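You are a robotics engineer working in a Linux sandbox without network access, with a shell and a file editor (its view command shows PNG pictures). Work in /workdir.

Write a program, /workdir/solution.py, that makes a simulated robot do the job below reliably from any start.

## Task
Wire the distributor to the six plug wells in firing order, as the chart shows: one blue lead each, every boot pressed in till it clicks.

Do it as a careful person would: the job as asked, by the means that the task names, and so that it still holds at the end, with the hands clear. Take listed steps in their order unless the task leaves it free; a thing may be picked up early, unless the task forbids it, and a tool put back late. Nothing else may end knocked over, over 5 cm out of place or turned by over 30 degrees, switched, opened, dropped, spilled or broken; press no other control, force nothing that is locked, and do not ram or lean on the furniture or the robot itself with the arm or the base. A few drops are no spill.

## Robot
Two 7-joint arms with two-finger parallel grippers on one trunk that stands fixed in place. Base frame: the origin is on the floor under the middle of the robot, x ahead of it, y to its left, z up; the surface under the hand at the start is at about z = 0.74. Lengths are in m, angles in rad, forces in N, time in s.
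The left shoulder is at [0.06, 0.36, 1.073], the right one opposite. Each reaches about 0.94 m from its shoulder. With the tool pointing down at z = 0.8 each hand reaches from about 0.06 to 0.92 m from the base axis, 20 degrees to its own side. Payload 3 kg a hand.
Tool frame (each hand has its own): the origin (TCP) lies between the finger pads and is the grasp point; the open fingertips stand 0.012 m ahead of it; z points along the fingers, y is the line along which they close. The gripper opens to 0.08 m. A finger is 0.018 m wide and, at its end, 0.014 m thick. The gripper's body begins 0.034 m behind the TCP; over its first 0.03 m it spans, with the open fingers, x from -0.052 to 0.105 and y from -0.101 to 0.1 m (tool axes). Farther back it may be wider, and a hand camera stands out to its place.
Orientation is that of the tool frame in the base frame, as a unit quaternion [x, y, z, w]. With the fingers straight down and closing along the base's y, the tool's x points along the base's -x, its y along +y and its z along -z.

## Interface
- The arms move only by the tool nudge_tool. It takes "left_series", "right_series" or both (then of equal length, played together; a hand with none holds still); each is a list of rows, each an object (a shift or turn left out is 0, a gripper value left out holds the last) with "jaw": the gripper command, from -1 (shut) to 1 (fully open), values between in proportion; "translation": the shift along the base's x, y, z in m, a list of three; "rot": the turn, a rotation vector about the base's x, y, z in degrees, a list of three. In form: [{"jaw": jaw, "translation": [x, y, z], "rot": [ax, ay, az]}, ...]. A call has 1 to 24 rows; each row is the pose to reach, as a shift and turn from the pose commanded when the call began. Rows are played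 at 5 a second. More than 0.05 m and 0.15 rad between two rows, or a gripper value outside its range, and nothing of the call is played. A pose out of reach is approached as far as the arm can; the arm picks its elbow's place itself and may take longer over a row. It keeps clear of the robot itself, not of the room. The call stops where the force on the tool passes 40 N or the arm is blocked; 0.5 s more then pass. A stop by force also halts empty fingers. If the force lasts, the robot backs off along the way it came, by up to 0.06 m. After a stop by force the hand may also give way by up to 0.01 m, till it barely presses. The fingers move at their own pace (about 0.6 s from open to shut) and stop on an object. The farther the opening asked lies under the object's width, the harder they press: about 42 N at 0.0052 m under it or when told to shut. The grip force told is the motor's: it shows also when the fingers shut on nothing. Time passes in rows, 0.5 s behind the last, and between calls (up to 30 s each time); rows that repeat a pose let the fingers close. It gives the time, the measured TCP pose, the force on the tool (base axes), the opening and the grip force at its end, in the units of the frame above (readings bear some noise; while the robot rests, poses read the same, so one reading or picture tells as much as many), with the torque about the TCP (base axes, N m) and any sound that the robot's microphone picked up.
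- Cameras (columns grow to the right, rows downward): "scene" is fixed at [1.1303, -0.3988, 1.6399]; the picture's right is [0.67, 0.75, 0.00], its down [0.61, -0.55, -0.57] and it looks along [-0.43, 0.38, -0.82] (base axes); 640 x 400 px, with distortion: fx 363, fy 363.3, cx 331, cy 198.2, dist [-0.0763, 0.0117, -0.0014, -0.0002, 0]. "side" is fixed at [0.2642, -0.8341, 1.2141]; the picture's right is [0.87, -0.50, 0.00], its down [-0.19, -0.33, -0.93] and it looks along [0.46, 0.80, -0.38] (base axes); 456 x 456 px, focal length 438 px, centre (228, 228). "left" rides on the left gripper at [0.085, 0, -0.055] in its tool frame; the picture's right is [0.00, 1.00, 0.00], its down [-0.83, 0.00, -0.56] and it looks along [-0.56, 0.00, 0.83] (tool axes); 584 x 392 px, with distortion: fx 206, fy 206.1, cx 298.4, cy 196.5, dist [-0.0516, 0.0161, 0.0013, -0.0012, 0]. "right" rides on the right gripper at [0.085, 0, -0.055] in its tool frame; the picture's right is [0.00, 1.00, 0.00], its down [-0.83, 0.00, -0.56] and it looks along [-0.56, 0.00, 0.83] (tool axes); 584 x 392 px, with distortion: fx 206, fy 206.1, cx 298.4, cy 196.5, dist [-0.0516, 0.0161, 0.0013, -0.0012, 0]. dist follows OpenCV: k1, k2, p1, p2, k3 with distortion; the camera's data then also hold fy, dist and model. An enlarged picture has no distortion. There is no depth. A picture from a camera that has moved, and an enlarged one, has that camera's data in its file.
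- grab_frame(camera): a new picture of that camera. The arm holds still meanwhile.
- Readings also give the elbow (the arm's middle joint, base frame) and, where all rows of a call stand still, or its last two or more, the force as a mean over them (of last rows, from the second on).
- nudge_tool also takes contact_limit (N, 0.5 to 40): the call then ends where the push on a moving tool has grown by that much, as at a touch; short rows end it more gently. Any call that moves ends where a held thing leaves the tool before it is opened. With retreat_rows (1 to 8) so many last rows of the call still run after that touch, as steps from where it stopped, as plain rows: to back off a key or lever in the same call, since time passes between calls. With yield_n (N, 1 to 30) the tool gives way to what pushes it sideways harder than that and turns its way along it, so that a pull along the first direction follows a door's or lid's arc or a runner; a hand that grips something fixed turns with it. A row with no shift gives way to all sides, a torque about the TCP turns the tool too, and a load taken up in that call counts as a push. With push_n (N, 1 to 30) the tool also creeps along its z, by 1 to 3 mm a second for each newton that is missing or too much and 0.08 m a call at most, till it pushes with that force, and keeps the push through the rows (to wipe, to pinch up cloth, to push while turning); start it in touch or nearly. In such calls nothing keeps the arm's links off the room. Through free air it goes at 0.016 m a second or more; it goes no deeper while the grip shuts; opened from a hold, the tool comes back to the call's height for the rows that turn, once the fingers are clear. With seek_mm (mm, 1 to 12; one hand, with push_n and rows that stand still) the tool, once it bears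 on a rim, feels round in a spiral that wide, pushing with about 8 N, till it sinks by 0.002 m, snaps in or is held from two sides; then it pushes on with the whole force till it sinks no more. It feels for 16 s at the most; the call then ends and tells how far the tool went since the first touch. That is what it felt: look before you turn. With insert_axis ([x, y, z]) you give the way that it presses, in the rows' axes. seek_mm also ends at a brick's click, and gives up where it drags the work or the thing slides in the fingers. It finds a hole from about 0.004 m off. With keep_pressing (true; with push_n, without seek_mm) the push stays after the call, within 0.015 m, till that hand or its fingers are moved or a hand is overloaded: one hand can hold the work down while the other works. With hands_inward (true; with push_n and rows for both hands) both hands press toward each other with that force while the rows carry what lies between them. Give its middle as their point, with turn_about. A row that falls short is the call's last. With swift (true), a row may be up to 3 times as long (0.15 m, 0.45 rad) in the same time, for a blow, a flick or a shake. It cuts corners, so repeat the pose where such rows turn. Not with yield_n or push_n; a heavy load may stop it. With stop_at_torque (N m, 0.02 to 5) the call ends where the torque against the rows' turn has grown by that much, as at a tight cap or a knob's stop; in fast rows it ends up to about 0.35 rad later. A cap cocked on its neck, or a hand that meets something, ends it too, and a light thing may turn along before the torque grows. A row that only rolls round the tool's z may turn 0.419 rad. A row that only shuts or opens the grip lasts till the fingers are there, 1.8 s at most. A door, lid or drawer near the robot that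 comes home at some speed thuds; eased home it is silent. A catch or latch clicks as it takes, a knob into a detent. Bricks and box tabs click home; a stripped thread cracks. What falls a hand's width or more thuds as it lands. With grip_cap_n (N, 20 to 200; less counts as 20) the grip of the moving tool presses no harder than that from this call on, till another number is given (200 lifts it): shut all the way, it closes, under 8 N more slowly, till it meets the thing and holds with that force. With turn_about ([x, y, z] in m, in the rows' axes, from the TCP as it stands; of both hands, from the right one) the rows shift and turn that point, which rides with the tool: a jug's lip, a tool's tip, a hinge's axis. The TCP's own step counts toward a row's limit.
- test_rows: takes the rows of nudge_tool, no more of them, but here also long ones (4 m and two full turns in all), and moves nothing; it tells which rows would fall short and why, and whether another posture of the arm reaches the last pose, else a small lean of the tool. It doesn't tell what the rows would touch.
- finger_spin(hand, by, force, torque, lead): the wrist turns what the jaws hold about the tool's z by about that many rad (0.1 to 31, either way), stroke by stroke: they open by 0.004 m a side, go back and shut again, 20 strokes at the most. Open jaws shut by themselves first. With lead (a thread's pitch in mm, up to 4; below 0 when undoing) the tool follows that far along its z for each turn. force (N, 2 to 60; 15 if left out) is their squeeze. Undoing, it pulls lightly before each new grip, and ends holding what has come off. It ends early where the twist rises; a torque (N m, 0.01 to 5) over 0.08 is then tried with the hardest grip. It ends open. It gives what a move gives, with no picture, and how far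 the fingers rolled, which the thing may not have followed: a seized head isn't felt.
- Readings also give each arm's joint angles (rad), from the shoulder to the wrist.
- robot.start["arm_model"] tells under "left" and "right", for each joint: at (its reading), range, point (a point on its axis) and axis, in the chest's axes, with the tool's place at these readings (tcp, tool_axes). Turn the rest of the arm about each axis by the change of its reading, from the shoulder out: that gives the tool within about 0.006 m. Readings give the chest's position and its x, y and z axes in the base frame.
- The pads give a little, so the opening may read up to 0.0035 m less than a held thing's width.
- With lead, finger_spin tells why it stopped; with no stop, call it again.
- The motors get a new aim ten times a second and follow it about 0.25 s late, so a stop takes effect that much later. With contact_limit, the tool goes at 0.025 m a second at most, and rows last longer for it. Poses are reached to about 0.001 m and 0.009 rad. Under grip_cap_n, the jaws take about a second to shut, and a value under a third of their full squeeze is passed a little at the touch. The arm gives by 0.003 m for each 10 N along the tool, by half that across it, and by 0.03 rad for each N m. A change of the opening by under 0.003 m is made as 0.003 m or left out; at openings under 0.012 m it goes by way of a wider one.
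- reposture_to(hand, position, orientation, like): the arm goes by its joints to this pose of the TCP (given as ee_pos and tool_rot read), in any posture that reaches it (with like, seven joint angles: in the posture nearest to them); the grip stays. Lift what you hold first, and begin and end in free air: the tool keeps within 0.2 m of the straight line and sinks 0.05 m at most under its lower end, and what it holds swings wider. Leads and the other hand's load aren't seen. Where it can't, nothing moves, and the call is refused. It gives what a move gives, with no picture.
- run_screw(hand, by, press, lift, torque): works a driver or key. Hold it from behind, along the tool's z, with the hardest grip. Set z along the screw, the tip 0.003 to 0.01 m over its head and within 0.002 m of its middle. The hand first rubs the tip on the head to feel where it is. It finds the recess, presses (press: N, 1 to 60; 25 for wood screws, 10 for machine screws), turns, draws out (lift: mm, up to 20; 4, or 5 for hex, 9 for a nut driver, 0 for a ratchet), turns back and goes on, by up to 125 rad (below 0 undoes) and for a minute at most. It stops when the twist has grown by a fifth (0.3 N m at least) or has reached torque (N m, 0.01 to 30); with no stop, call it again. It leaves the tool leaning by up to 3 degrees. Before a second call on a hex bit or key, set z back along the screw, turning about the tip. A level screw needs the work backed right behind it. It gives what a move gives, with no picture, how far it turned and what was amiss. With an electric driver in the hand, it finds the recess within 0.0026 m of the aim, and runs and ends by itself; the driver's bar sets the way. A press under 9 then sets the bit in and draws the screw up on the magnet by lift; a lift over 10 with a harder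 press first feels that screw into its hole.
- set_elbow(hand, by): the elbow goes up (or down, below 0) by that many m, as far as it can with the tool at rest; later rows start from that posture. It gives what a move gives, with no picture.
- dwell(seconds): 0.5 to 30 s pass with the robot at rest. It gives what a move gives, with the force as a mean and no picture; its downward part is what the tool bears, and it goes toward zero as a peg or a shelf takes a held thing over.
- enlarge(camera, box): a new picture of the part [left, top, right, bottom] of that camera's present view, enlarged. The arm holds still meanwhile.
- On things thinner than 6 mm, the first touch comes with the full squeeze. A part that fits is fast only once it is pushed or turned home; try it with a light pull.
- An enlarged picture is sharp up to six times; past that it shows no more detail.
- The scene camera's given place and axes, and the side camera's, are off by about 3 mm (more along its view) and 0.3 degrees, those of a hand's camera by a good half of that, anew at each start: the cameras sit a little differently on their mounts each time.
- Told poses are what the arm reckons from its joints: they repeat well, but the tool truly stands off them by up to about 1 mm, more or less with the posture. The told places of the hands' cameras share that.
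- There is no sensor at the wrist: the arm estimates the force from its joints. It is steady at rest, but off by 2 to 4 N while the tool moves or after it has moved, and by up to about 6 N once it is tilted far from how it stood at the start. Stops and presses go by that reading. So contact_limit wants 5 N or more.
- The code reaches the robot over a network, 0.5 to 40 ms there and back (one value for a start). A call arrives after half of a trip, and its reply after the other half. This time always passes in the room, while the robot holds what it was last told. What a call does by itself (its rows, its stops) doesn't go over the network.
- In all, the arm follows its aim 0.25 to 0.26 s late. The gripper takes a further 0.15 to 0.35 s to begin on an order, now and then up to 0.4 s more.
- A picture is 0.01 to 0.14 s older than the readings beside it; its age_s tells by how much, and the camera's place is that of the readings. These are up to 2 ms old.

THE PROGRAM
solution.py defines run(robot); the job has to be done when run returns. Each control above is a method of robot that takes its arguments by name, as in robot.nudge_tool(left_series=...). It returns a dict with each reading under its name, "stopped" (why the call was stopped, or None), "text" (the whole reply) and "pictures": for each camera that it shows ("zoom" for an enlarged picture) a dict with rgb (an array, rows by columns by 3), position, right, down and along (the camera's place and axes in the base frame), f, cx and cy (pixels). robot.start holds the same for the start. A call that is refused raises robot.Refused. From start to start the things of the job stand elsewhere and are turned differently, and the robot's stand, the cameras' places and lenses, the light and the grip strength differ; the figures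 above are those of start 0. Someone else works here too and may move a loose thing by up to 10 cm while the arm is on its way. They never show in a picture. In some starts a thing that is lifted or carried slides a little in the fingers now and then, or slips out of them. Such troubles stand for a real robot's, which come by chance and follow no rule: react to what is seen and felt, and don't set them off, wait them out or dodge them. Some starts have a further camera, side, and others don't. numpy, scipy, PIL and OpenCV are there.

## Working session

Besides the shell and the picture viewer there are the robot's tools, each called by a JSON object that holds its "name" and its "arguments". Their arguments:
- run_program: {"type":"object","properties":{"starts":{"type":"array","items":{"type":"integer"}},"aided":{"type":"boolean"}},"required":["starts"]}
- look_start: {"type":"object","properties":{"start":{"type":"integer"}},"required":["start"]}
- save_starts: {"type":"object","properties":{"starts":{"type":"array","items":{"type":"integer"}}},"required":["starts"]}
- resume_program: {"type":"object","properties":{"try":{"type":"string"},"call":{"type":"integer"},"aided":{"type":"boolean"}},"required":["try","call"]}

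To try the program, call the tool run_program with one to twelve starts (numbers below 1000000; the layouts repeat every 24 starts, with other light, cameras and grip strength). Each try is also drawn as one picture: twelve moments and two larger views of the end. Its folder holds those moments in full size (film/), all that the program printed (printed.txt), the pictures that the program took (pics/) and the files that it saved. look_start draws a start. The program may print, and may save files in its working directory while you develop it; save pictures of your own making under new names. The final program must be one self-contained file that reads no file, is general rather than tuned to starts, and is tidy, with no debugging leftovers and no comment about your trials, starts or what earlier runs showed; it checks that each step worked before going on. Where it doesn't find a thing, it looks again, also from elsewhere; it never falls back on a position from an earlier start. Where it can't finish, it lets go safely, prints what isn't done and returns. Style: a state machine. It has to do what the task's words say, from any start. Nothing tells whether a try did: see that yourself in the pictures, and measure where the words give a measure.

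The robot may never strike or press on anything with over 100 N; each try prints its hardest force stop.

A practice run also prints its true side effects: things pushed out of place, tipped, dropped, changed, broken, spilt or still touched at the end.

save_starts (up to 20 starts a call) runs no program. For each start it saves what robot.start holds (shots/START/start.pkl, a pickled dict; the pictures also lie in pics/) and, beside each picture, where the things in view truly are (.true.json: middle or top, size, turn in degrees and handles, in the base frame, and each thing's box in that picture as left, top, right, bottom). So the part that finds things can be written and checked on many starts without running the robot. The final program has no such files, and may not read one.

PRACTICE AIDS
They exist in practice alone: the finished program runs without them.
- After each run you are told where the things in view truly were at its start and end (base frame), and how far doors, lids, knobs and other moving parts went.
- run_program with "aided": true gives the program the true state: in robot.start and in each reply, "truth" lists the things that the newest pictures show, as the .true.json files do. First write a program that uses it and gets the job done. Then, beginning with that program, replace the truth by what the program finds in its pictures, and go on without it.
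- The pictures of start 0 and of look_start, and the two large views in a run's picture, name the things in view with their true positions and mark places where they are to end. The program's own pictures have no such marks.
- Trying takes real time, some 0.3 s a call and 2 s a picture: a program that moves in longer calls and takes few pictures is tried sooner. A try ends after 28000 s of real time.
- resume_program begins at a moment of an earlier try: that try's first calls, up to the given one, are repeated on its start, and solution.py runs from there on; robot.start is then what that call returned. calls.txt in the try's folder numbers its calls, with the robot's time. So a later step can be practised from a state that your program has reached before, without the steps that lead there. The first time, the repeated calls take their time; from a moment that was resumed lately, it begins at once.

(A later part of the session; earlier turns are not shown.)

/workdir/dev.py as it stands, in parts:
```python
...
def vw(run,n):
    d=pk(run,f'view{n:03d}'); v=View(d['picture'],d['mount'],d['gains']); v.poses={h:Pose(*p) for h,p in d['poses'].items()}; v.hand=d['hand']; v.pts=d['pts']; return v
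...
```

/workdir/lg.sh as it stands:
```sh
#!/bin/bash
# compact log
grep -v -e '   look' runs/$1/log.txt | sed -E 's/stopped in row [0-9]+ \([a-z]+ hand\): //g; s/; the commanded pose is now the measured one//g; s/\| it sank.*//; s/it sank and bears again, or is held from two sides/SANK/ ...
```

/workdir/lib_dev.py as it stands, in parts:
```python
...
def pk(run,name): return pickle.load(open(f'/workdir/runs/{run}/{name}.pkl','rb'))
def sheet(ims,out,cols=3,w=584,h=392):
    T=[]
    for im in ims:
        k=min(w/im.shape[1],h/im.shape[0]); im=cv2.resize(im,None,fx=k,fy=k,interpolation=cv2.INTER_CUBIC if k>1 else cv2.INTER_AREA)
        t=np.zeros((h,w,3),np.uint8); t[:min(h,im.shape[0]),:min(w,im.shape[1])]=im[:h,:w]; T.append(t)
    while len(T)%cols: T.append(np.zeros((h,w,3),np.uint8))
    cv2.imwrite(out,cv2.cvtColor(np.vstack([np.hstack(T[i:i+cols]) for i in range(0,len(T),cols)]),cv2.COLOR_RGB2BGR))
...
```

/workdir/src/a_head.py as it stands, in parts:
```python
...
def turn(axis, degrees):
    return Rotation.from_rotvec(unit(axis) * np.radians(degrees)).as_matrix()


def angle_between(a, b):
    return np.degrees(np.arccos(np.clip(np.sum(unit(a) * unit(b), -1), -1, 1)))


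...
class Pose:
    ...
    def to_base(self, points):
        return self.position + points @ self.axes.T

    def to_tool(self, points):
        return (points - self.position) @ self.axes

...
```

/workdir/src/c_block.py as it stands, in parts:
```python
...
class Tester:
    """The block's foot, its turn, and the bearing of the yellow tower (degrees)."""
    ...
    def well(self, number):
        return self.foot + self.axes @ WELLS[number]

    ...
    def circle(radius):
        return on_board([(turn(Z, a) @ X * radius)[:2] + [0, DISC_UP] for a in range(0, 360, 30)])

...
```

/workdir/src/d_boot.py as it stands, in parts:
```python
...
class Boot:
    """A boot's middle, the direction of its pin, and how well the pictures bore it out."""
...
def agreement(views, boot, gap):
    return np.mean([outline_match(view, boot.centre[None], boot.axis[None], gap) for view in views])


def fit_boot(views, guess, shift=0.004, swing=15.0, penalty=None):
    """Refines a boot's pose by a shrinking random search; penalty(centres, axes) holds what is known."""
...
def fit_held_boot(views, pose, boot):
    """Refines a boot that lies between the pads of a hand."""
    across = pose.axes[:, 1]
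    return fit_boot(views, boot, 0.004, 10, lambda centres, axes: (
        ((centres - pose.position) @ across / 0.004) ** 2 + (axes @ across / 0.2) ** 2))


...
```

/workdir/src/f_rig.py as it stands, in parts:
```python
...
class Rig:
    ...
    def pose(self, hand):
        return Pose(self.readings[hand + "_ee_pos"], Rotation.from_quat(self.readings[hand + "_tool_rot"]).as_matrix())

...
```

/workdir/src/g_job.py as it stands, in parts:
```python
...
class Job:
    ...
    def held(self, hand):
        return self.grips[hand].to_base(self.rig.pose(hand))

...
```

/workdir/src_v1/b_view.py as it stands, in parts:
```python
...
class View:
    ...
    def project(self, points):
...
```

```bash
cd /workdir && cat runs/017_start26/log.txt | cut -c1-230 | head -120
```

```text
== find_tester lead None call 0 t 0
   look 3 left 
   look 5 left 
   look 7 left 
   look 9 left 
   look 12 right 
   look 14 right 
   look 16 right 
   tester [ 0.7299 -0.0704  0.7407] 0.13 150.10 {'left': array([ 0.0002,  0.0008, -0.0003,  0.0004, -0.0026,  0.0009]), 'right': array([-0.0018,  0.0002,  0.0003, -0.0009, -0.0012, -0.0007])} chart [ 0.9354 -0.1954  0.9206  0.2294
== find_lead lead 2 call 17 t 26
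   look 19 right 
   look 21 right 
   boot [ 0.5994 -0.4491  0.7482] [-1.   -0.08  0.03] 0.80
   boot [ 0.6066 -0.3353  0.7487] [-0.94 -0.33  0.02] 0.80
   boot [ 0.5429 -0.2434  0.7494] [-0.99  0.11  0.02] 0.71
== pick lead 2 call 22 t 30
   plan right [ 0.5994 -0.4491  0.749 ] [-1.   -0.08  0.  ] 0.80 tcp [ 0.6059 -0.4486  0.757 ] z [-0.67 -0.06 -0.74] x [-0.74 -0.06  0.67] 0.036
   look 24 right 
   lying [ 0.5998 -0.449   0.7492] [-1.   -0.08  0.  ] 0.84 moved [0.0004 0.0002 0.0002]
   grip 27 right 0 -> 0.0177 24.7 F [-1.9, 1.1, 0.8]
== present lead 2 call 28 t 42
== catch lead 2 call 29 t 46
   look 32 left 
   look 34 left 
   boot [0.5879 0.0375 1.0031] [ 0.04  0.4  -0.91] 0.98
   look 36 left 
   grip 38 left 0 -> 0.018 24.5 F [-1.6, -0.5, -0.4]
== plug_tower lead 2 call 38 t 60
   look 40 left 
   look 41 right 
   held 2 gain 0.47 [ 0.0004 -0.0002  0.0111] [ 0.65 -0.    0.76] 0.92 lean 49.6 tip moved [ 0.0003 -0.0003  0.0023]
   look 42 left 
   look 43 right 
   held 2 gain 0.37 [-0.0021 -0.0001  0.0096] [ 0.81 -0.    0.59] 0.91 lean 36.0 tip moved [ 0.0001 -0.0001 -0.0027]
   look 46 left 
   held 1 gain 0.05 [0.0015 0.     0.0104] [ 0.64 -0.01  0.77] 0.89 lean 50.5 tip moved [ 0.0007  0.0001 -0.0004]
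   ! 48 nudge_tool ['l'] stopped in row 3 (left hand): it sank and bears again, or is held from two sides; the commanded pose is now the measured one the left tool went since the first touch: [-0.0004, 0.0007, -0.0121] | heard: sn
   pressed 48 True bearing 180 tip-socket [-0.0003  0.001  -0.0132] F [-1.9, -2.3, 2.4] q [0.707, 0.916, -0.244, 1.419, -0.768, 0.302, 1.286]
   grip 49 left 0.028 -> 0.028 0.1 F [-1.9, -2.2, 1.5]
== plug_well lead 2 call 51 t 79
   look 52 right 
   held 1 gain 0.02 [-0.0013 -0.0002  0.0094] [ 0.81 -0.    0.59] 0.92 lean 36.0 tip moved [ 0.0008 -0.0001 -0.0002]
   look 55 right 
   held 1 gain 0.09 [-0.0006 -0.0003  0.0092] [0.81 0.   0.59] 0.87 lean 36.3 tip moved [ 0.0014 -0.0001 -0.0003]
   ! 57 nudge_tool ['r'] stopped in row 3 (right hand): it sank and bears again, or is held from two sides; the commanded pose is now the measured one the right tool went since the first touch: [0.0001, -0.0003, -0.0092] | heard: 
   pressed 57 True bearing -90 tip-socket [-0.0001  0.0006 -0.0124] F [0.6, 1.1, -1.8] q [-0.291, 0.836, 0.421, 1.628, 0.855, 0.935, -2.169]
   grip 58 right 0.028 -> 0.0275 0.0 F [0.4, 0.3, -1.7]
== find_lead lead 5 call 60 t 94
   look 62 left 
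   look 64 left 
   boot [0.5601 0.1282 0.7479] [-0.99 -0.1   0.07] 0.81
   boot [0.5468 0.1854 0.7473] [-0.9  -0.42  0.04] 0.80
   boot [0.6408 0.3059 0.7461] [-1.   -0.02 -0.01] 0.79
   boot [0.8191 0.3125 0.7527] [0.91 0.41 0.07] 0.56
   boot [0.8589 0.161  0.7472] [0.99 0.12 0.07] 0.53
   ! 65 test_rows ['l'] None left hand would fall short: row 1, 2 (row 1: the arm is stretched; short by 0.018 m and 0.07 rad; another posture of the arm reaches the last pose)
== pick lead 5 call 66 t 97
   plan left [0.5468 0.1854 0.749 ] [-0.91 -0.43  0.  ] 0.80 tcp [0.5527 0.1882 0.757 ] z [-0.61 -0.28 -0.74] x [-0.67 -0.32  0.67] 0.036
   look 68 left 
   lying [0.5465 0.1875 0.749 ] [-0.9  -0.43 -0.  ] 0.96 moved [-0.0003  0.0021 -0.    ]
   grip 71 left 0 -> 0.0175 25.0 F [-2.8, 1.0, 0.9]
== present lead 5 call 72 t 110
== catch lead 5 call 73 t 114
   look 76 right 
   look 78 right 
   boot [ 0.5922 -0.1827  1.014 ] [ 0.06 -0.42 -0.9 ] 0.93
   look 80 right 
   grip 82 right 0 -> 0.0177 25.3 F [1.8, 0.5, -0.4]
== plug_tower lead 5 call 82 t 130
   look 84 left 
   look 85 right 
   held 2 gain 0.48 [-0.0029 -0.0006  0.0108] [ 0.68 -0.02  0.73] 0.92 lean 47.2 tip moved [-0.0023 -0.0011  0.0013]
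   look 86 left 
   look 87 right 
   held 2 gain 0.39 [-0.0011 -0.0003  0.009 ] [ 0.76 -0.01  0.65] 0.90 lean 40.3 tip moved [-0.0001 -0.0006 -0.0019]
   look 90 right 
   held 1 gain 0.03 [-0.0018 -0.0007  0.01  ] [ 0.65 -0.02  0.76] 0.87 lean 49.5 tip moved [ 0.0003 -0.     -0.0001]
   ! 92 nudge_tool ['r'] stopped in row 3 (right hand): it sank and bears again, or is held from two sides; the commanded pose is now the measured one the right tool went since the first touch: [-0.0004, 0.0012, -0.0101] | heard: 
   pressed 92 True bearing 180 tip-socket [ 0.0001 -0.0005 -0.0127] F [2.8, 0.1, 1.9] q [0.414, 0.752, -0.12, 1.649, -1.457, 0.19, 1.728]
   grip 93 right 0.028 -> 0.0278 0.0 F [1.1, -0.5, 1.5]
== plug_well lead 5 call 95 t 148
   look 96 left 
   held 1 gain 0.07 [-0.0019 -0.0005  0.0091] [0.79 0.   0.62] 0.85 lean 38.3 tip moved [-0.0003  0.0001 -0.0006]
   look 99 left 
   held 1 gain 0.08 [-0.0012 -0.0003  0.0083] [0.78 0.   0.62] 0.89 lean 38.4 tip moved [ 0.0004  0.0003 -0.0014]
   ! 101 nudge_tool ['l'] stopped in row 3 (left hand): it sank and bears again, or is held from two sides; the commanded pose is now the measured one the left tool went since the first touch: [-0.0003, 0.0012, -0.012] | heard: sn
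   pressed 101 True bearing 90 tip-socket [ 0.      0.0016 -0.0134] F [-2.7, 1.3, -0.9] q [0.096, 0.841, 0.246, 1.541, 1.012, 0.817, -2.075]
   grip 102 left 0.028 -> 0.0275 0.2 F [-2.2, 0.0, -2.5]
== find_lead lead 3 call 104 t 165
   look 106 right 
   look 108 right 
   boot [ 0.6071 -0.335   0.7465] [-0.95 -0.33  0.01] 0.80
   boot [ 0.5429 -0.2424  0.7471] [-0.99  0.11  0.03] 0.73
== pick lead 3 call 109 t 168
   plan right [ 0.5429 -0.2424  0.749 ] [-0.99  0.11  0.  ] 0.73 tcp [ 0.5493 -0.2432  0.757 ] z [-0.5   0.05 -0.87] x [-0.86  0.09  0.5 ] 0.036
   look 111 right 
   lying [ 0.5432 -0.243   0.7492] [-0.99  0.12 -0.01] 0.87 moved [ 0.0003 -0.0006  0.0002]
   grip 114 right 0 -> 0.0175 24.8 F [-0.6, 1.1, -0.2]
== present lead 3 call 115 t 180
== catch lead 3 call 116 t 184
   look 119 left 
   look 121 left 
   boot [0.5971 0.0418 1.0123] [ 0.08  0.38 -0.92] 0.94
   look 123 left 
   grip 125 left 0 -> 0.0177 25.0 F [0.0, 0.2, -0.7]
== plug_tower lead 3 call 125 t 199
   look 127 left 
   look 128 right 
   held 2 gain 0.25 [0.0013 0.     0.0092] [0.7  0.   0.71] 0.83 lean 45.6 tip moved [ 0.0024  0.0001 -0.0007]
   look 129 left 
   look 130 right 
   held 2 gain 0.39 [-0.0009  0.0003  0.0099] [0.87 0.   0.49] 0.89 lean 29.5 tip moved [-0.0024  0.0003 -0.0005]
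   look 133 left 
   held 1 gain 0.22 [ 0.0004 -0.0001  0.0086] [0.69 0.01 0.72] 0.86 lean 46.1 tip moved [-0.001   0.0002 -0.0004]
   ! 135 nudge_tool ['l'] stopped in row 3 (left hand): it sank and bears again, or is held from two sides; the commanded pose is now the measured one the left tool went since the first touch: [-0.0002, 0.0008, -0.0119] | heard: s
   pressed 135 True bearing -180 tip-socket [-0.0003  0.0012 -0.0125] F [-0.2, 0.4, 1.8] q [1.089, 1.033, -0.606, 1.431, -0.361, 0.234, 1.236]
   grip 136 left 0.028 -> 0.0278 0.0 F [0.4, -0.8, -1.5]
== plug_well lead 3 call 138 t 217
   look 139 right 
   held 1 gain 0.07 [-0.001  -0.      0.0102] [0.84 0.   0.54] 0.88 lean 32.4 tip moved [-0.0008 -0.0003  0.0014]
```

```bash
cd /workdir && cp -r src src_v2 && cat > t20.py <<'EOF'
from dev import *
import re
def lean(b): return np.degrees(np.arctan2(b.axis[2],b.axis[0]))
def steady_fit(view,pose,boot):
    across=pose.axes[:,1]; side=np.cross(across,boot.axis)
    return fit_boot([view],boot,0.004,3,lambda c,a:(((c-pose.position)@across/0.004)**2+0.01*angle_between(a,boot.axis)**2+0.1*((c-boot.centre)@side/0.002)**2))
for run in sys.argv[1:]:
    L=open(f'runs/{run}/log.txt').read().split('\n')
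    grips={}; looks=[]; st=None
    for l in L:
        m=re.match(r'== (\w+) lead (\w+) call (\d+)',l)
        if m:
            st=m.group(1); looks=[]; lead=m.group(2)
            if st=='plug_tower':
                d=pk(run,'state%03d'%int(m.group(3))); g0={h:Boot(*b) for h,b in d['grips'].items()}; order=['left','right'] if int(lead)<4 else ['right','left']; k=0
        m=re.match(r'   look (\d+) (\w+)',l)
        if m: looks.append(int(m.group(1)))
        if l.startswith('   held 2'):
            h=order[k]; k+=1; V=[vw(run,n) for n in looks[-2:]]; pose=V[0].poses[h]
            b=fit_held_boot(V,pose,g0[h].to_base(pose)); grips[h]=b.to_tool(pose)
            o=[v for v in V if v.hand!=h]; s=fit_held_boot(o,pose,b).to_tool(pose)
            print(run,lead,h,'gauge lean %.1f side-only %.1f'%(lean(grips[h]),lean(s)),'tip diff',(1000*(s.at(TIP)-grips[h].at(TIP))).round(1))
        if l.startswith('   held 1'):
            v=vw(run,looks[-1]); h=v.hand; pose=v.poses[h]; held=grips[h].to_base(pose)
            s=steady_fit(v,pose,held); f=fit_held_boot([v],pose,held)
            A=[agreement([v],b,0.0012) for b in (held,s,f)]
            print('     ',st,looks[-1],h,'agree %.2f %.2f %.2f'%tuple(A),'dlean %.1f %.1f'%(lean(s.to_tool(pose))-lean(grips[h]),lean(f.to_tool(pose))-lean(grips[h])),'tip',(1000*(s.at(TIP)-held.at(TIP))@pose.axes).round(1),(1000*(f.at(TIP)-held.at(TIP))@pose.axes).round(1),'FREE' if A[2]>A[1]+0.1 else '')
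EOF
(python t20.py 017_start26 017_start29 017_start32 017_start36 017_start27 017_start33 > t20a.txt &  python t20.py 017_start37 017_start39 017_start41 017_start45 017_start30 > t20b.txt; wait); cat t20a.txt t20b.txt > t20.txt; python - <<'EOF'
import re,numpy as np
L=open('/workdir/t20.txt').read().split('\n')
G=[[float(x) for x in re.findall(r'-?\d+\.\d*',l.split('gauge')[1])] for l in L if 'gauge' in l]; G=np.array(G)
print(len(G),'side-joint lean',np.percentile(G[:,1]-G[:,0],[0,5,50,95,100]))
H=np.array([[float(x) for x in re.findall(r'-?\d+\.\d*',l.split('agree')[1])] for l in L if 'agree' in l])
np.set_printoptions(precision=2,suppress=True)
for n,c in [('free-held',H[:,2]-H[:,0]),('free-steady',H[:,2]-H[:,1]),('steady',H[:,1]),('dlean s',H[:,3]),('dlean f',H[:,4]),('sx',H[:,5]),('sy',H[:,6]),('sz',H[:,7]),('fx',H[:,8]),('fz',H[:,10])]: print(n,np.percentile(c,[0,2,10,50,90,98,100]))
EOF
grep FREE t20.txt
```

```text
197 side-joint lean [-2.6 -0.7 -0.1  0.7  1.3]
free-held [-0.01  0.01  0.02  0.08  0.28  0.37  0.4 ]
free-steady [-0.02 -0.01  0.    0.    0.03  0.06  0.09]
steady [0.68 0.73 0.77 0.82 0.88 0.91 0.92]
dlean s [-1.4  -0.7  -0.2   0.1   0.6   0.83  1.  ]
dlean f [-10.6   -8.86  -2.76  -0.4    2.66   3.76   6.  ]
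sx [-2.1  -1.73 -0.7   0.1   0.7   1.1   1.4 ]
sy [-0.9  -0.63 -0.4   0.    0.4   0.53  0.7 ]
sz [-1.7  -1.5  -1.1  -0.2   0.36  0.6   0.9 ]
fx [-3.7  -3.1  -1.5   0.8   2.56  3.56  4.4 ]
fz [-7.2  -5.9  -2.6  -0.8   1.36  3.1   4.2 ]
```

```bash
cd /workdir && cat > t21.py <<'EOF'
from dev import *
import re
def lean(b): return np.degrees(np.arctan2(b.axis[2],b.axis[0]))
def steady_fit(view,pose,boot):
    across=pose.axes[:,1]; side=np.cross(across,boot.axis)
    return fit_boot([view],boot,0.004,3,lambda c,a:(((c-pose.position)@across/0.004)**2+0.01*angle_between(a,boot.axis)**2+0.1*((c-boot.centre)@side/0.002)**2))
rng=np.random.default_rng(1)
R={}
for run in sys.argv[1:]:
    L=open(f'runs/{run}/log.txt').read().split('\n')
    grips={}; looks=[]; st=None
    for l in L:
        m=re.match(r'== (\w+) lead (\w+) call (\d+)',l)
        if m:
            st=m.group(1); looks=[]; lead=m.group(2)
            if st=='plug_tower':
                d=pk(run,'state%03d'%int(m.group(3))); g0={h:Boot(*b) for h,b in d['grips'].items()}; order=['left','right'] if int(lead)<4 else ['right','left']; k=0
        m=re.match(r'   look (\d+) (\w+)',l)
        if m: looks.append(int(m.group(1)))
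        if l.startswith('   held 2'):
            h=order[k]; k+=1; V=[vw(run,n) for n in looks[-2:]]; pose=V[0].poses[h]
            b=fit_held_boot(V,pose,g0[h].to_base(pose)); grips[h]=b.to_tool(pose)
        if l.startswith('   held 1') and len(looks)!=1:
            v=vw(run,looks[-1]); h=v.hand; pose=v.poses[h]; g=grips[h]; side=np.cross(Y,g.axis)
            for name,p in [('rot+10',Boot(turn(Y,10)@g.centre,turn(Y,10)@g.axis)),('rot-10',Boot(turn(Y,-10)@g.centre,turn(Y,-10)@g.axis)),('rot+20',Boot(turn(Y,20)@g.centre,turn(Y,20)@g.axis)),('ax+5',Boot(g.centre+0.005*g.axis,g.axis)),('ax-5',Boot(g.centre-0.005*g.axis,g.axis)),('ax-9',Boot(g.centre-0.009*g.axis,g.axis)),('side+4',Boot(g.centre+0.004*side,g.axis)),('side-4',Boot(g.centre-0.004*side,g.axis))]:
                held=p.to_base(pose); s=steady_fit(v,pose,held); f=fit_held_boot([v],pose,held)
                A=[agreement([v],b,0.0012) for b in (s,f)]
                s,f=s.to_tool(pose),f.to_tool(pose)
                R.setdefault(name,[]).append([A[1]-A[0],A[0],1000*abs((s.at(TIP)-g.at(TIP))@side),1000*abs((f.at(TIP)-g.at(TIP))@side),abs(lean(s)-lean(g)),abs(lean(f)-lean(g))])
np.set_printoptions(precision=2,suppress=True)
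print('gain steadyscore tipside_s tipside_f lean_s lean_f: median / 90%')
for n,r in R.items(): print(n,len(r),np.median(r,0),np.percentile(r,90,0))
EOF
python t21.py 017_start26 017_start29 017_start32
```

```text
gain steadyscore tipside_s tipside_f lean_s lean_f: median / 90%
rot+10 36 [0.08 0.76 5.38 1.2  8.74 1.45] [0.16 0.83 5.84 3.19 9.21 2.66]
rot-10 36 [0.08 0.76 5.25 1.27 9.6  1.41] [0.12 0.81 5.68 3.07 9.9  2.74]
rot+20 36 [ 0.26  0.58  9.73  1.27 19.    1.43] [ 0.33  0.65 10.49  3.1  19.64  2.88]
ax+5 36 [0.   0.85 0.3  1.3  0.16 1.39] [0.02 0.88 0.59 3.2  0.51 2.75]
ax-5 36 [0.   0.85 0.25 1.25 0.13 1.41] [0.02 0.88 0.58 3.01 0.55 2.79]
ax-9 36 [0.   0.85 0.25 1.25 0.13 1.33] [0.01 0.88 0.62 3.06 0.52 2.51]
side+4 36 [0.03 0.81 3.25 1.34 0.7  1.39] [0.08 0.87 3.52 3.19 1.09 2.83]
side-4 36 [0.11 0.73 3.38 1.29 0.54 1.34] [0.16 0.81 3.72 3.21 0.93 2.82]
```

```bash
cd /workdir && ./lg.sh 017_start27 200 | awk '/lead 6/{f=1} f' | grep -v -e '   boot' -e '   grip' | head -70; grep -n "017_start27 6" -A3 t20.txt | cut -c1-200 | head -40
```

```text
== find_lead lead 6 call 237 t 376
== pick lead 6 call 242 t 379
   plan left [0.5039 0.2562 0.749 ] [-0.99  0.1   0.  ] 0.82 tcp [0.5104 0.2565 0.7581] z [-0.51 -0.04 -0.86] x [-0.86  0.14  0.5 ] 0.036
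   lying [0.5048 0.257  0.7491] [-1.    0.09 -0.  ] 0.93 moved [0.0009 0.0008 0.0001]
== present lead 6 call 248 t 391
== catch lead 6 call 249 t 394
== plug_tower lead 6 call 258 t 408
   held 2 gain 0.41 [-0.0001  0.0007  0.0076] [0.7  0.   0.71] 0.88 lean 45.6 tip moved [ 0.0011  0.0008 -0.0024]
   held 2 gain 0.14 [0.0024 0.0002 0.0127] [ 0.9  -0.01  0.43] 0.76 lean 25.3 tip moved [ 0.0023 -0.0001 -0.0003]
   held 1 gain 0.12 [0.0008 0.0011 0.0073] [ 0.72 -0.01  0.7 ] 0.89 lean 44.0 tip moved [ 0.0013  0.0002 -0.0007]
   ! 268 ['r'] SANK went: [-0.0002, 0.0001, -0.0092] | heard: snap 
   pressed 268 True bearing -180 tip-socket [-0.0005 -0.0002 -0.0129] F [0.1, -1.2, 2.3] q [-1.597, -0.81, 2.215, 2.327, 0.031, -0.258, 0.934]
== plug_well lead 6 call 271 t 425
   held 1 gain 0.35 [-0.0002  0.0005  0.0124] [ 0.88 -0.03  0.48] 0.83 lean 28.7 tip moved [-0.0033 -0.      0.0009]
   held 1 gain 0.11 [0.0013 0.0001 0.0109] [ 0.89 -0.    0.46] 0.93 lean 27.7 tip moved [ 0.0017  0.0002 -0.0018]
   ! 277 ['l'] SANK went: [-0.0013, 0.005, -0.0048] 
   pressed 277 False bearing 90 tip-socket [-0.0017  0.0057  0.0012] F [1.7, 1.1, 3.4] q [-0.318, 0.799, 0.574, 1.78, 1.016, 0.834, -2.285]
   ! 278 ['l'] SANK went: [0.0003, 0.011, -0.0133] 
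   pressed 278 False bearing 90 tip-socket [-0.0012  0.0155 -0.0116] F [0.9, 2.2, 3.1] q [-0.356, 0.841, 0.59, 1.777, 1.031, 0.845, -2.335]
   SETBACK 279 no click {'left': (([0.689 , 0.1269, 0.8725]), 0.0172, [1.9, 0.6, -0.1]), 'right': (([ 0.5103, -0.3498,  1.0585]), 0.0277, [-1.5, -0.7, 0.4])}
== recover lead 6 call 279 t 454
== plug_well lead 6 call 280 t 456
   held 1 gain 0.10 [0.0025 0.0004 0.0097] [ 0.92 -0.    0.4 ] 0.86 lean 23.7 tip moved [ 0.0037  0.0004 -0.0046]
   held 1 gain 0.12 [0.0009 0.0001 0.0108] [ 0.89 -0.    0.45] 0.91 lean 26.7 tip moved [ 0.0015  0.0002 -0.0023]
   ! 286 ['l'] None went: [0.0022, 0.0086, -0.0049]
   pressed 286 False bearing 92 tip-socket [0.0032 0.0073 0.0016] F [-7.1, 5.8, 11.0] q [-0.414, 0.871, 0.654, 1.777, 1.087, 0.853, -2.389]
   ! 287 ['l'] SANK went: [-0.001, 0.0077, -0.0142] 
   pressed 287 False bearing 93 tip-socket [ 0.0037  0.0135 -0.0118] F [0.7, 0.3, 6.5] q [-0.459, 0.925, 0.679, 1.78, 1.127, 0.857, -2.501]
   SETBACK 288 no click {'left': (([0.6917, 0.1291, 0.8698]), 0.0172, [1.8, 1.6, 0.1]), 'right': (([ 0.5103, -0.3497,  1.0585]), 0.0277, [-2.1, -1.1, 1.3])}
== recover lead 6 call 288 t 487
== plug_well lead 6 call 289 t 488
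   held 1 gain 0.08 [0.0007 0.0001 0.0112] [0.89 0.01 0.45] 0.84 lean 26.7 tip moved [ 0.0013  0.0003 -0.0019]
   held 1 gain 0.14 [ 0.0011 -0.      0.0107] [ 0.9  -0.    0.44] 0.90 lean 25.8 tip moved [ 0.0018  0.     -0.0027]
   ! 295 ['l'] SANK went: [0.0021, 0.0065, -0.0051] 
   pressed 295 False bearing 92 tip-socket [0.0026 0.0044 0.0012] F [-0.4, 2.2, 3.2] q [-0.382, 0.838, 0.656, 1.787, 0.997, 0.778, -2.278]
   ! 296 ['l'] SANK went: [0.0084, 0.0047, -0.0132] 
   pressed 296 False bearing 93 tip-socket [ 0.0113  0.008  -0.0118] F [1.0, 1.7, 3.6] q [-0.394, 0.892, 0.661, 1.751, 1.004, 0.778, -2.307]
   SETBACK 297 no click {'left': (([0.7008, 0.1196, 0.872 ]), 0.0172, [0.9, 2.3, -0.8]), 'right': (([ 0.5102, -0.3498,  1.0585]), 0.0277, [-0.6, -1.1, -0.7])}
== recover lead 6 call 297 t 520
== plug_well lead 6 call 298 t 522
   SETBACK 300 the grip will not do {'left': (([0.6982, 0.1835, 0.9013]), 0.0285, [1.6, -0.2, 0.5]), 'right': (([ 0.5104, -0.3496,  1.0585]), 0.0277, [-0.7, -1.0, -0.7])}
== recover lead 6 call 300 t 525
== unplug lead 6 call 304 t 533
   ! 310 ['r'] None heard: pop
== present lead 6 call 311 t 546
== catch lead 6 call 312 t 551
== plug_tower lead 6 call 321 t 566
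   held 2 gain 0.26 [-0.0026  0.0004  0.0087] [ 0.73 -0.01  0.69] 0.80 lean 43.4 tip moved [-0.0008  0.0001 -0.0019]
   held 2 gain 0.28 [-0.0005  0.0002  0.0113] [0.7  0.02 0.71] 0.87 lean 45.3 tip moved [0.0007 0.0006 0.0013]
   held 1 gain 0.26 [-0.0011  0.0007  0.0093] [ 0.73 -0.02  0.68] 0.77 lean 42.8 tip moved [0.0016 0.0001 0.0003]
   ! 331 ['r'] SANK went: [-0.0003, -0.0001, -0.0099] | heard: snap 
   pressed 331 True bearing 180 tip-socket [-0.0012 -0.0001 -0.0136] F [1.0, -0.9, 0.2] q [-1.531, -0.895, 2.11, 2.337, -0.185, -0.314, 1.216]
== plug_well lead 6 call 334 t 583
   held 1 gain 0.19 [ 0.     -0.0003  0.0097] [0.73 0.01 0.69] 0.82 lean 43.4 tip moved [ 0.0012 -0.0006 -0.0023]
   held 1 gain 0.01 [ 0.0003 -0.      0.0094] [0.73 0.01 0.68] 0.89 lean 43.0 tip moved [ 0.0004  0.0003 -0.0004]
   ! 340 ['l'] SANK went: [-0.0047, 0.0065, -0.0068] 
   pressed 340 False bearing 90 tip-socket [-0.0033  0.0067  0.0008] F [-0.5, 1.4, 4.8] q [-0.136, 0.695, 0.412, 1.806, 0.97, 0.761, -2.154]
   ! 341 ['l'] SANK went: [-0.0026, 0.01, -0.0145] 
   pressed 341 False bearing 92 tip-socket [-0.0049  0.0148 -0.0134] F [0.7, 1.6, 3.1] q [-0.19, 0.728, 0.45, 1.822, 1.021, 0.747, -2.22]
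   SETBACK 342 no click {'left': (([0.6853, 0.1232, 0.8718]), 0.0175, [0.2, 1.6, 0.1]), 'right': (([ 0.5097, -0.3494,  1.0582]), 0.0277, [0.1, -2.0, 1.5])}
== recover lead 6 call 342 t 615
== plug_well lead 6 call 343 t 617
   held 1 gain 0.12 [0.0009 0.0003 0.0076] [ 0.82 -0.01  0.57] 0.81 lean 34.9 tip moved [ 0.0032  0.     -0.0049]
   held 1 gain 0.10 [ 0.0002 -0.0001  0.0087] [0.82 0.01 0.58] 0.88 lean 35.1 tip moved [ 0.0023  0.     -0.0037]
   ! 349 ['l'] SANK went: [0.0022, 0.0081, -0.0063] 
   pressed 349 False bearing 90 tip-socket [0.0027 0.0051 0.0002] F [1.0, 1.4, 2.2] q [-0.248, 0.771, 0.508, 1.77, 1.0, 0.817, -2.232]
   ! 350 ['l'] SANK went: [0.0051, 0.007, -0.0138] 
   pressed 350 False bearing 92 tip-socket [ 0.008   0.011  -0.0132] F [0.7, 1.9, 4.4] q [-0.272, 0.817, 0.52, 1.751, 1.023, 0.812, -2.257]
   SETBACK 351 no click {'left': (([0.6982, 0.1231, 0.87  ]), 0.0175, [1.1, 2.9, -0.8]), 'right': (([ 0.5097, -0.3494,  1.0582]), 0.0277, [0.4, -1.7, 1.1])}
== recover lead 6 call 351 t 642
149:017_start27 6 right gauge lean 45.6 side-only 45.7 tip diff [-0.5 -0.7 -1. ]
150:017_start27 6 left gauge lean 25.3 side-only 24.8 tip diff [ 0.   0.1 -0.2]
151-      plug_tower 266 right agree 0.76 0.86 0.87 dlean 0.1 -1.5 tip [0.4 0.3 0.2] [ 1.3  0.2 -0.7] 
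152-      plug_well 272 left agree 0.46 0.80 0.81 dlean 0.6 3.4 tip [-2.   0.  -0.9] [-3.3 -0.   0.9] 
153-      plug_well 275 left agree 0.50 0.86 0.89 dlean 0.9 2.3 tip [-1.7  0.1 -1.1] [-1.5  0.2 -1. ] 
--
158:017_start27 6 right gauge lean 43.4 side-only 43.5 tip diff [-0.1 -0.1 -0.3]
159:017_start27 6 left gauge lean 45.3 side-only 46.6 tip diff [-0.1 -0.7  0.8]
160-      plug_tower 329 right agree 0.50 0.76 0.76 dlean -0.0 -0.7 tip [1.1 0.1 0.8] [1.6 0.1 0.3] 
161-      plug_well 335 left agree 0.59 0.79 0.78 dlean -0.0 -1.9 tip [-0.4 -0.5 -0.8] [ 1.2 -0.6 -2.3] 
162-      plug_well 338 left agree 0.66 0.87 0.87 dlean -0.1 -1.9 tip [-0.1 -0.3 -1.1] [ 1.3 -0.3 -2.4] 
--
167:017_start27 6 right gauge lean 41.7 side-only 41.9 tip diff [-0.1 -0.2 -0.5]
168:017_start27 6 left gauge lean 46.3 side-only 47.2 tip diff [-0.1 -0.4  0.6]
169-      plug_tower 392 right agree 0.76 0.81 0.80 dlean 0.1 -1.1 tip [ 0.6 -0.4  0. ] [ 2.  -0.3 -1.3] 
170-      plug_well 398 left agree 0.60 0.76 0.77 dlean -0.2 -2.6 tip [-0.4 -0.2 -0.9] [ 1.2 -0.2 -2.5] 
171-      plug_well 401 left agree 0.58 0.84 0.85 dlean -0.0 -3.3 tip [-0.3  0.1 -1.5] [ 1.9  0.  -3.6] 
--
176:017_start27 6 right gauge lean 45.3 side-only 45.6 tip diff [-0.2 -0.8 -0.5]
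177:017_start27 6 left gauge lean 46.6 side-only 47.3 tip diff [ 0.2 -0.1  0.4]
178-      plug_tower 455 right agree 0.67 0.79 0.78 dlean -0.4 -1.8 tip [ 1.  -0.2  0.3] [ 1.9 -0.2 -0.5] 
179-      plug_well 461 left agree 0.53 0.73 0.75 dlean -0.0 -1.8 tip [-0.4  0.5 -0.8] [ 1.3  0.5 -2.5] 
180-      plug_well 464 left agree 0.53 0.82 0.83 dlean 0.1 -2.8 tip [-0.4  0.3 -1.4] [ 1.6  0.2 -3.2] 
--
185:017_start27 6 right gauge lean 45.1 side-only 45.4 tip diff [-0.1 -0.4 -0.3]
186:017_start27 6 left gauge lean 46.3 side-only 47.1 tip diff [0.3 0.1 0.2]
187-      plug_tower 518 right agree 0.71 0.80 0.79 dlean -0.3 -2.7 tip [ 0.7 -0.   0.3] [ 2. -0. -1.] 
188-      plug_well 524 left agree 0.40 0.73 0.75 dlean 0.1 1.6 tip [-0.2  0.7 -1.1] [ 0.4  0.6 -1.5] 
189-      plug_well 527 left agree 0.63 0.79 0.82 dlean 0.1 -2.5 tip [-0.1  0.3 -1. ] [ 2.1  0.3 -3.1] 
```

```bash
cd /workdir && ./lg.sh 017_start27 170 | grep -e pressed -e '== plug' -e '== unp' -e pop -e tester| cut -c1-110 | awk '{printf "%s\n",$0}' | grep -v '== plug' ; ls runs/017_start27 | grep -v -e view -e state
```

```text
== find_tester lead None call 0 t 0
   tester [ 0.6306 -0.0197  0.7401] 0.19 150.19 {'left': ([-0.0001,  0.0012,  0.0002,  0.0005, -0.0008, -0.000
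   pressed 48 True bearing -180 tip-socket [ 0.0001 -0.0003 -0.0123] F [0.5, 0.1, 0.5] q [-1.869, -0.82, 2.4, 
   pressed 57 True bearing -89 tip-socket [-0.0005  0.0001 -0.0136] F [-1.6, -0.4, -0.1] q [0.012, 0.546, 0.19
   pressed 91 False bearing 178 tip-socket [-0.0026 -0.0007 -0.0103] F [-0.9, -1.6, -0.9] q [-1.726, -0.972, 2
   pressed 92 False bearing 179 tip-socket [-0.0026 -0.0009 -0.0098] F [-1.6, -0.6, 0.7] q [-1.705, -1.0, 2.18
   ! 95 ['l', 'r'] None heard: pop, thud
   pressed 104 False bearing 179 tip-socket [-0.0025 -0.0009 -0.0113] F [0.1, -0.6, -2.3] q [-1.759, -0.937, 2
   pressed 105 False bearing 178 tip-socket [-0.0022 -0.0007 -0.012 ] F [0.4, -0.1, 0.7] q [-1.723, -0.981, 2.
   pressed 139 True bearing 179 tip-socket [-0.0005 -0.0006 -0.0136] F [-0.3, -0.2, -0.6] q [-1.895, -0.806, 2
   pressed 148 True bearing 90 tip-socket [ 0.0001  0.0007 -0.0127] F [3.2, 1.0, 2.1] q [-0.269, 0.646, 0.59, 
   pressed 182 True bearing 180 tip-socket [-0.0002 -0.0001 -0.0125] F [0.4, 2.0, 2.4] q [-1.676, -0.895, 2.35
   pressed 191 True bearing -89 tip-socket [-0.0004  0.0011 -0.0122] F [0.6, 0.6, 3.4] q [-0.14, 0.71, 0.344, 
   pressed 225 True bearing 180 tip-socket [-0.0001 -0.0003 -0.0135] F [1.0, -0.9, 2.6] q [-1.684, -0.881, 2.2
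   pressed 234 True bearing 90 tip-socket [-0.0002  0.0027 -0.0129] F [1.2, 0.6, 3.4] q [-0.297, 0.531, 0.616,
   pressed 268 True bearing -180 tip-socket [-0.0005 -0.0002 -0.0129] F [0.1, -1.2, 2.3] q [-1.597, -0.81, 2.2
   pressed 277 False bearing 90 tip-socket [-0.0017  0.0057  0.0012] F [1.7, 1.1, 3.4] q [-0.318, 0.799, 0.574
   pressed 278 False bearing 90 tip-socket [-0.0012  0.0155 -0.0116] F [0.9, 2.2, 3.1] q [-0.356, 0.841, 0.59,
   pressed 286 False bearing 92 tip-socket [0.0032 0.0073 0.0016] F [-7.1, 5.8, 11.0] q [-0.414, 0.871, 0.654,
   pressed 287 False bearing 93 tip-socket [ 0.0037  0.0135 -0.0118] F [0.7, 0.3, 6.5] q [-0.459, 0.925, 0.679
   pressed 295 False bearing 92 tip-socket [0.0026 0.0044 0.0012] F [-0.4, 2.2, 3.2] q [-0.382, 0.838, 0.656, 
   pressed 296 False bearing 93 tip-socket [ 0.0113  0.008  -0.0118] F [1.0, 1.7, 3.6] q [-0.394, 0.892, 0.661
== unplug lead 6 call 304 t 533
   ! 310 ['r'] None heard: pop
   pressed 331 True bearing 180 tip-socket [-0.0012 -0.0001 -0.0136] F [1.0, -0.9, 0.2] q [-1.531, -0.895, 2.1
   pressed 340 False bearing 90 tip-socket [-0.0033  0.0067  0.0008] F [-0.5, 1.4, 4.8] q [-0.136, 0.695, 0.41
   pressed 341 False bearing 92 tip-socket [-0.0049  0.0148 -0.0134] F [0.7, 1.6, 3.1] q [-0.19, 0.728, 0.45, 
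   pressed 349 False bearing 90 tip-socket [0.0027 0.0051 0.0002] F [1.0, 1.4, 2.2] q [-0.248, 0.771, 0.508, 1
   pressed 350 False bearing 92 tip-socket [ 0.008   0.011  -0.0132] F [0.7, 1.9, 4.4] q [-0.272, 0.817, 0.52,
   pressed 358 False bearing 90 tip-socket [ 0.004   0.0023 -0.0008] F [-1.9, 4.3, 3.8] q [-0.112, 0.709, 0.42
   pressed 359 False bearing 90 tip-socket [ 0.0083  0.0135 -0.0126] F [1.2, 0.3, 4.7] q [-0.162, 0.737, 0.468
== unplug lead 6 call 367 t 687
   ! 373 ['r'] None heard: pop
   pressed 394 True bearing 179 tip-socket [ 0.0005  0.     -0.013 ] F [1.5, -1.4, 0.8] q [-1.468, -1.009, 1.9
   pressed 403 False bearing 91 tip-socket [-0.0041  0.0094  0.0003] F [0.5, 1.1, 2.8] q [0.169, 0.646, 0.056,
   pressed 404 False bearing 88 tip-socket [-0.0121  0.0136 -0.0133] F [1.0, 0.7, 4.5] q [0.129, 0.663, 0.087,
   pressed 412 False bearing 92 tip-socket [0.0014 0.008  0.0003] F [1.1, 2.1, 2.7] q [0.058, 0.675, 0.155, 1.
   pressed 413 False bearing 89 tip-socket [ 0.0042  0.012  -0.0001] F [4.6, 1.7, 7.8] q [0.037, 0.702, 0.162,
   pressed 421 False bearing 90 tip-socket [-0.0052  0.0063  0.0001] F [1.2, 0.1, 3.5] q [0.04, 0.66, 0.206, 1
   pressed 422 False bearing 89 tip-socket [-0.0045  0.0158 -0.0133] F [0.6, 0.4, 3.7] q [0.002, 0.698, 0.22, 
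== unplug lead 6 call 430 t 844
   ! 436 ['r'] None heard: pop
   pressed 457 True bearing 180 tip-socket [-0.0001  0.0004 -0.0127] F [0.9, 0.7, 2.6] q [-1.527, -0.934, 1.97
   pressed 466 False bearing 90 tip-socket [0.0004 0.0096 0.0003] F [0.8, 0.6, 2.9] q [0.312, 0.67, -0.127, 1.
   pressed 467 False bearing 90 tip-socket [-0.0016  0.0179 -0.014 ] F [-0.9, 2.0, 6.5] q [0.26, 0.698, -0.091
   pressed 475 False bearing 90 tip-socket [0.0006 0.0088 0.0001] F [0.6, 0.6, 5.3] q [0.248, 0.679, -0.063, 1
   pressed 476 False bearing 90 tip-socket [-0.0015  0.0099  0.0001] F [1.5, 1.9, 4.7] q [0.237, 0.665, -0.047
   pressed 484 False bearing 91 tip-socket [0.0043 0.0047 0.0048] F [2.4, 1.6, 3.9] q [0.339, 0.641, -0.087, 1
   pressed 485 False bearing 94 tip-socket [ 0.0054 -0.0007 -0.0002] F [6.8, -5.2, 9.4] q [0.267, 0.658, -0.01
== unplug lead 6 call 493 t 988
   ! 499 ['r'] None heard: pop
   pressed 520 True bearing 179 tip-socket [-0.0001 -0.0002 -0.0126] F [0.2, -2.0, -0.4] q [-1.532, -0.923, 1.
   pressed 529 True bearing 90 tip-socket [ 0.0002  0.0007 -0.0126] F [1.0, 1.6, 5.8] q [0.696, 0.759, -0.536,
   pressed 578 True bearing 180 tip-socket [-0.0004  0.0004 -0.0126] F [-0.1, 2.5, 3.9] q [1.478, 0.771, -0.99
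   pressed 588 True bearing -89 tip-socket [-0.0012  0.0015 -0.0128] F [-1.6, -0.2, 4.0] q [0.314, 0.424, -0.1
== unplug lead 2 call 602 t 1167
   ! 608 ['r'] None heard: pop
   pressed 629 False bearing 51 tip-socket [-0.0001 -0.0002 -0.008 ] F [1.5, -2.1, 6.0] q [-0.318, 1.475, 1.29
   pressed 630 False bearing 51 tip-socket [-0.0004 -0.0001 -0.0069] F [1.9, 0.1, 4.6] q [-0.312, 1.464, 1.286
   pressed 642 False bearing 51 tip-socket [-0.0004 -0.0001 -0.0102] F [3.2, 0.5, 0.7] q [-0.326, 1.428, 1.239
   pressed 643 True bearing 51 tip-socket [-0.0003 -0.0002 -0.0123] F [0.7, 0.1, 4.1] q [-0.312, 1.429, 1.227,
   pressed 653 True bearing -89 tip-socket [-0.0005  0.0015 -0.0125] F [0.1, -0.8, 1.6] q [-0.03, 0.548, 0.251
calls.txt
film
film.png
log.txt
pics
printed.txt
solution.py
start.pkl
```

```bash
cd /workdir && python - <<'EOF'
from dev import *
ims=[]
run='017_start27'
d=pk(run,'state271'); T=Tester(*d['tester'])
for n in (275,338,401,464,527):
    v=vw(run,n); im=v.picture['rgb'].copy()
    ring=T.well(6)+np.array([turn(Z,a)@X*r for a in range(0,360,20) for r in (0.0045,0.012)])
    for p in v.project(ring): cv2.circle(im,(int(p[0]),int(p[1])),2,(0,255,0),-1)
    cv2.putText(im,str(n),(5,25),0,0.9,(255,255,0),2); ims.append(im)
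sheet(ims,'v/a.png',3,540,362)
EOF
```

```text
(no output)
```

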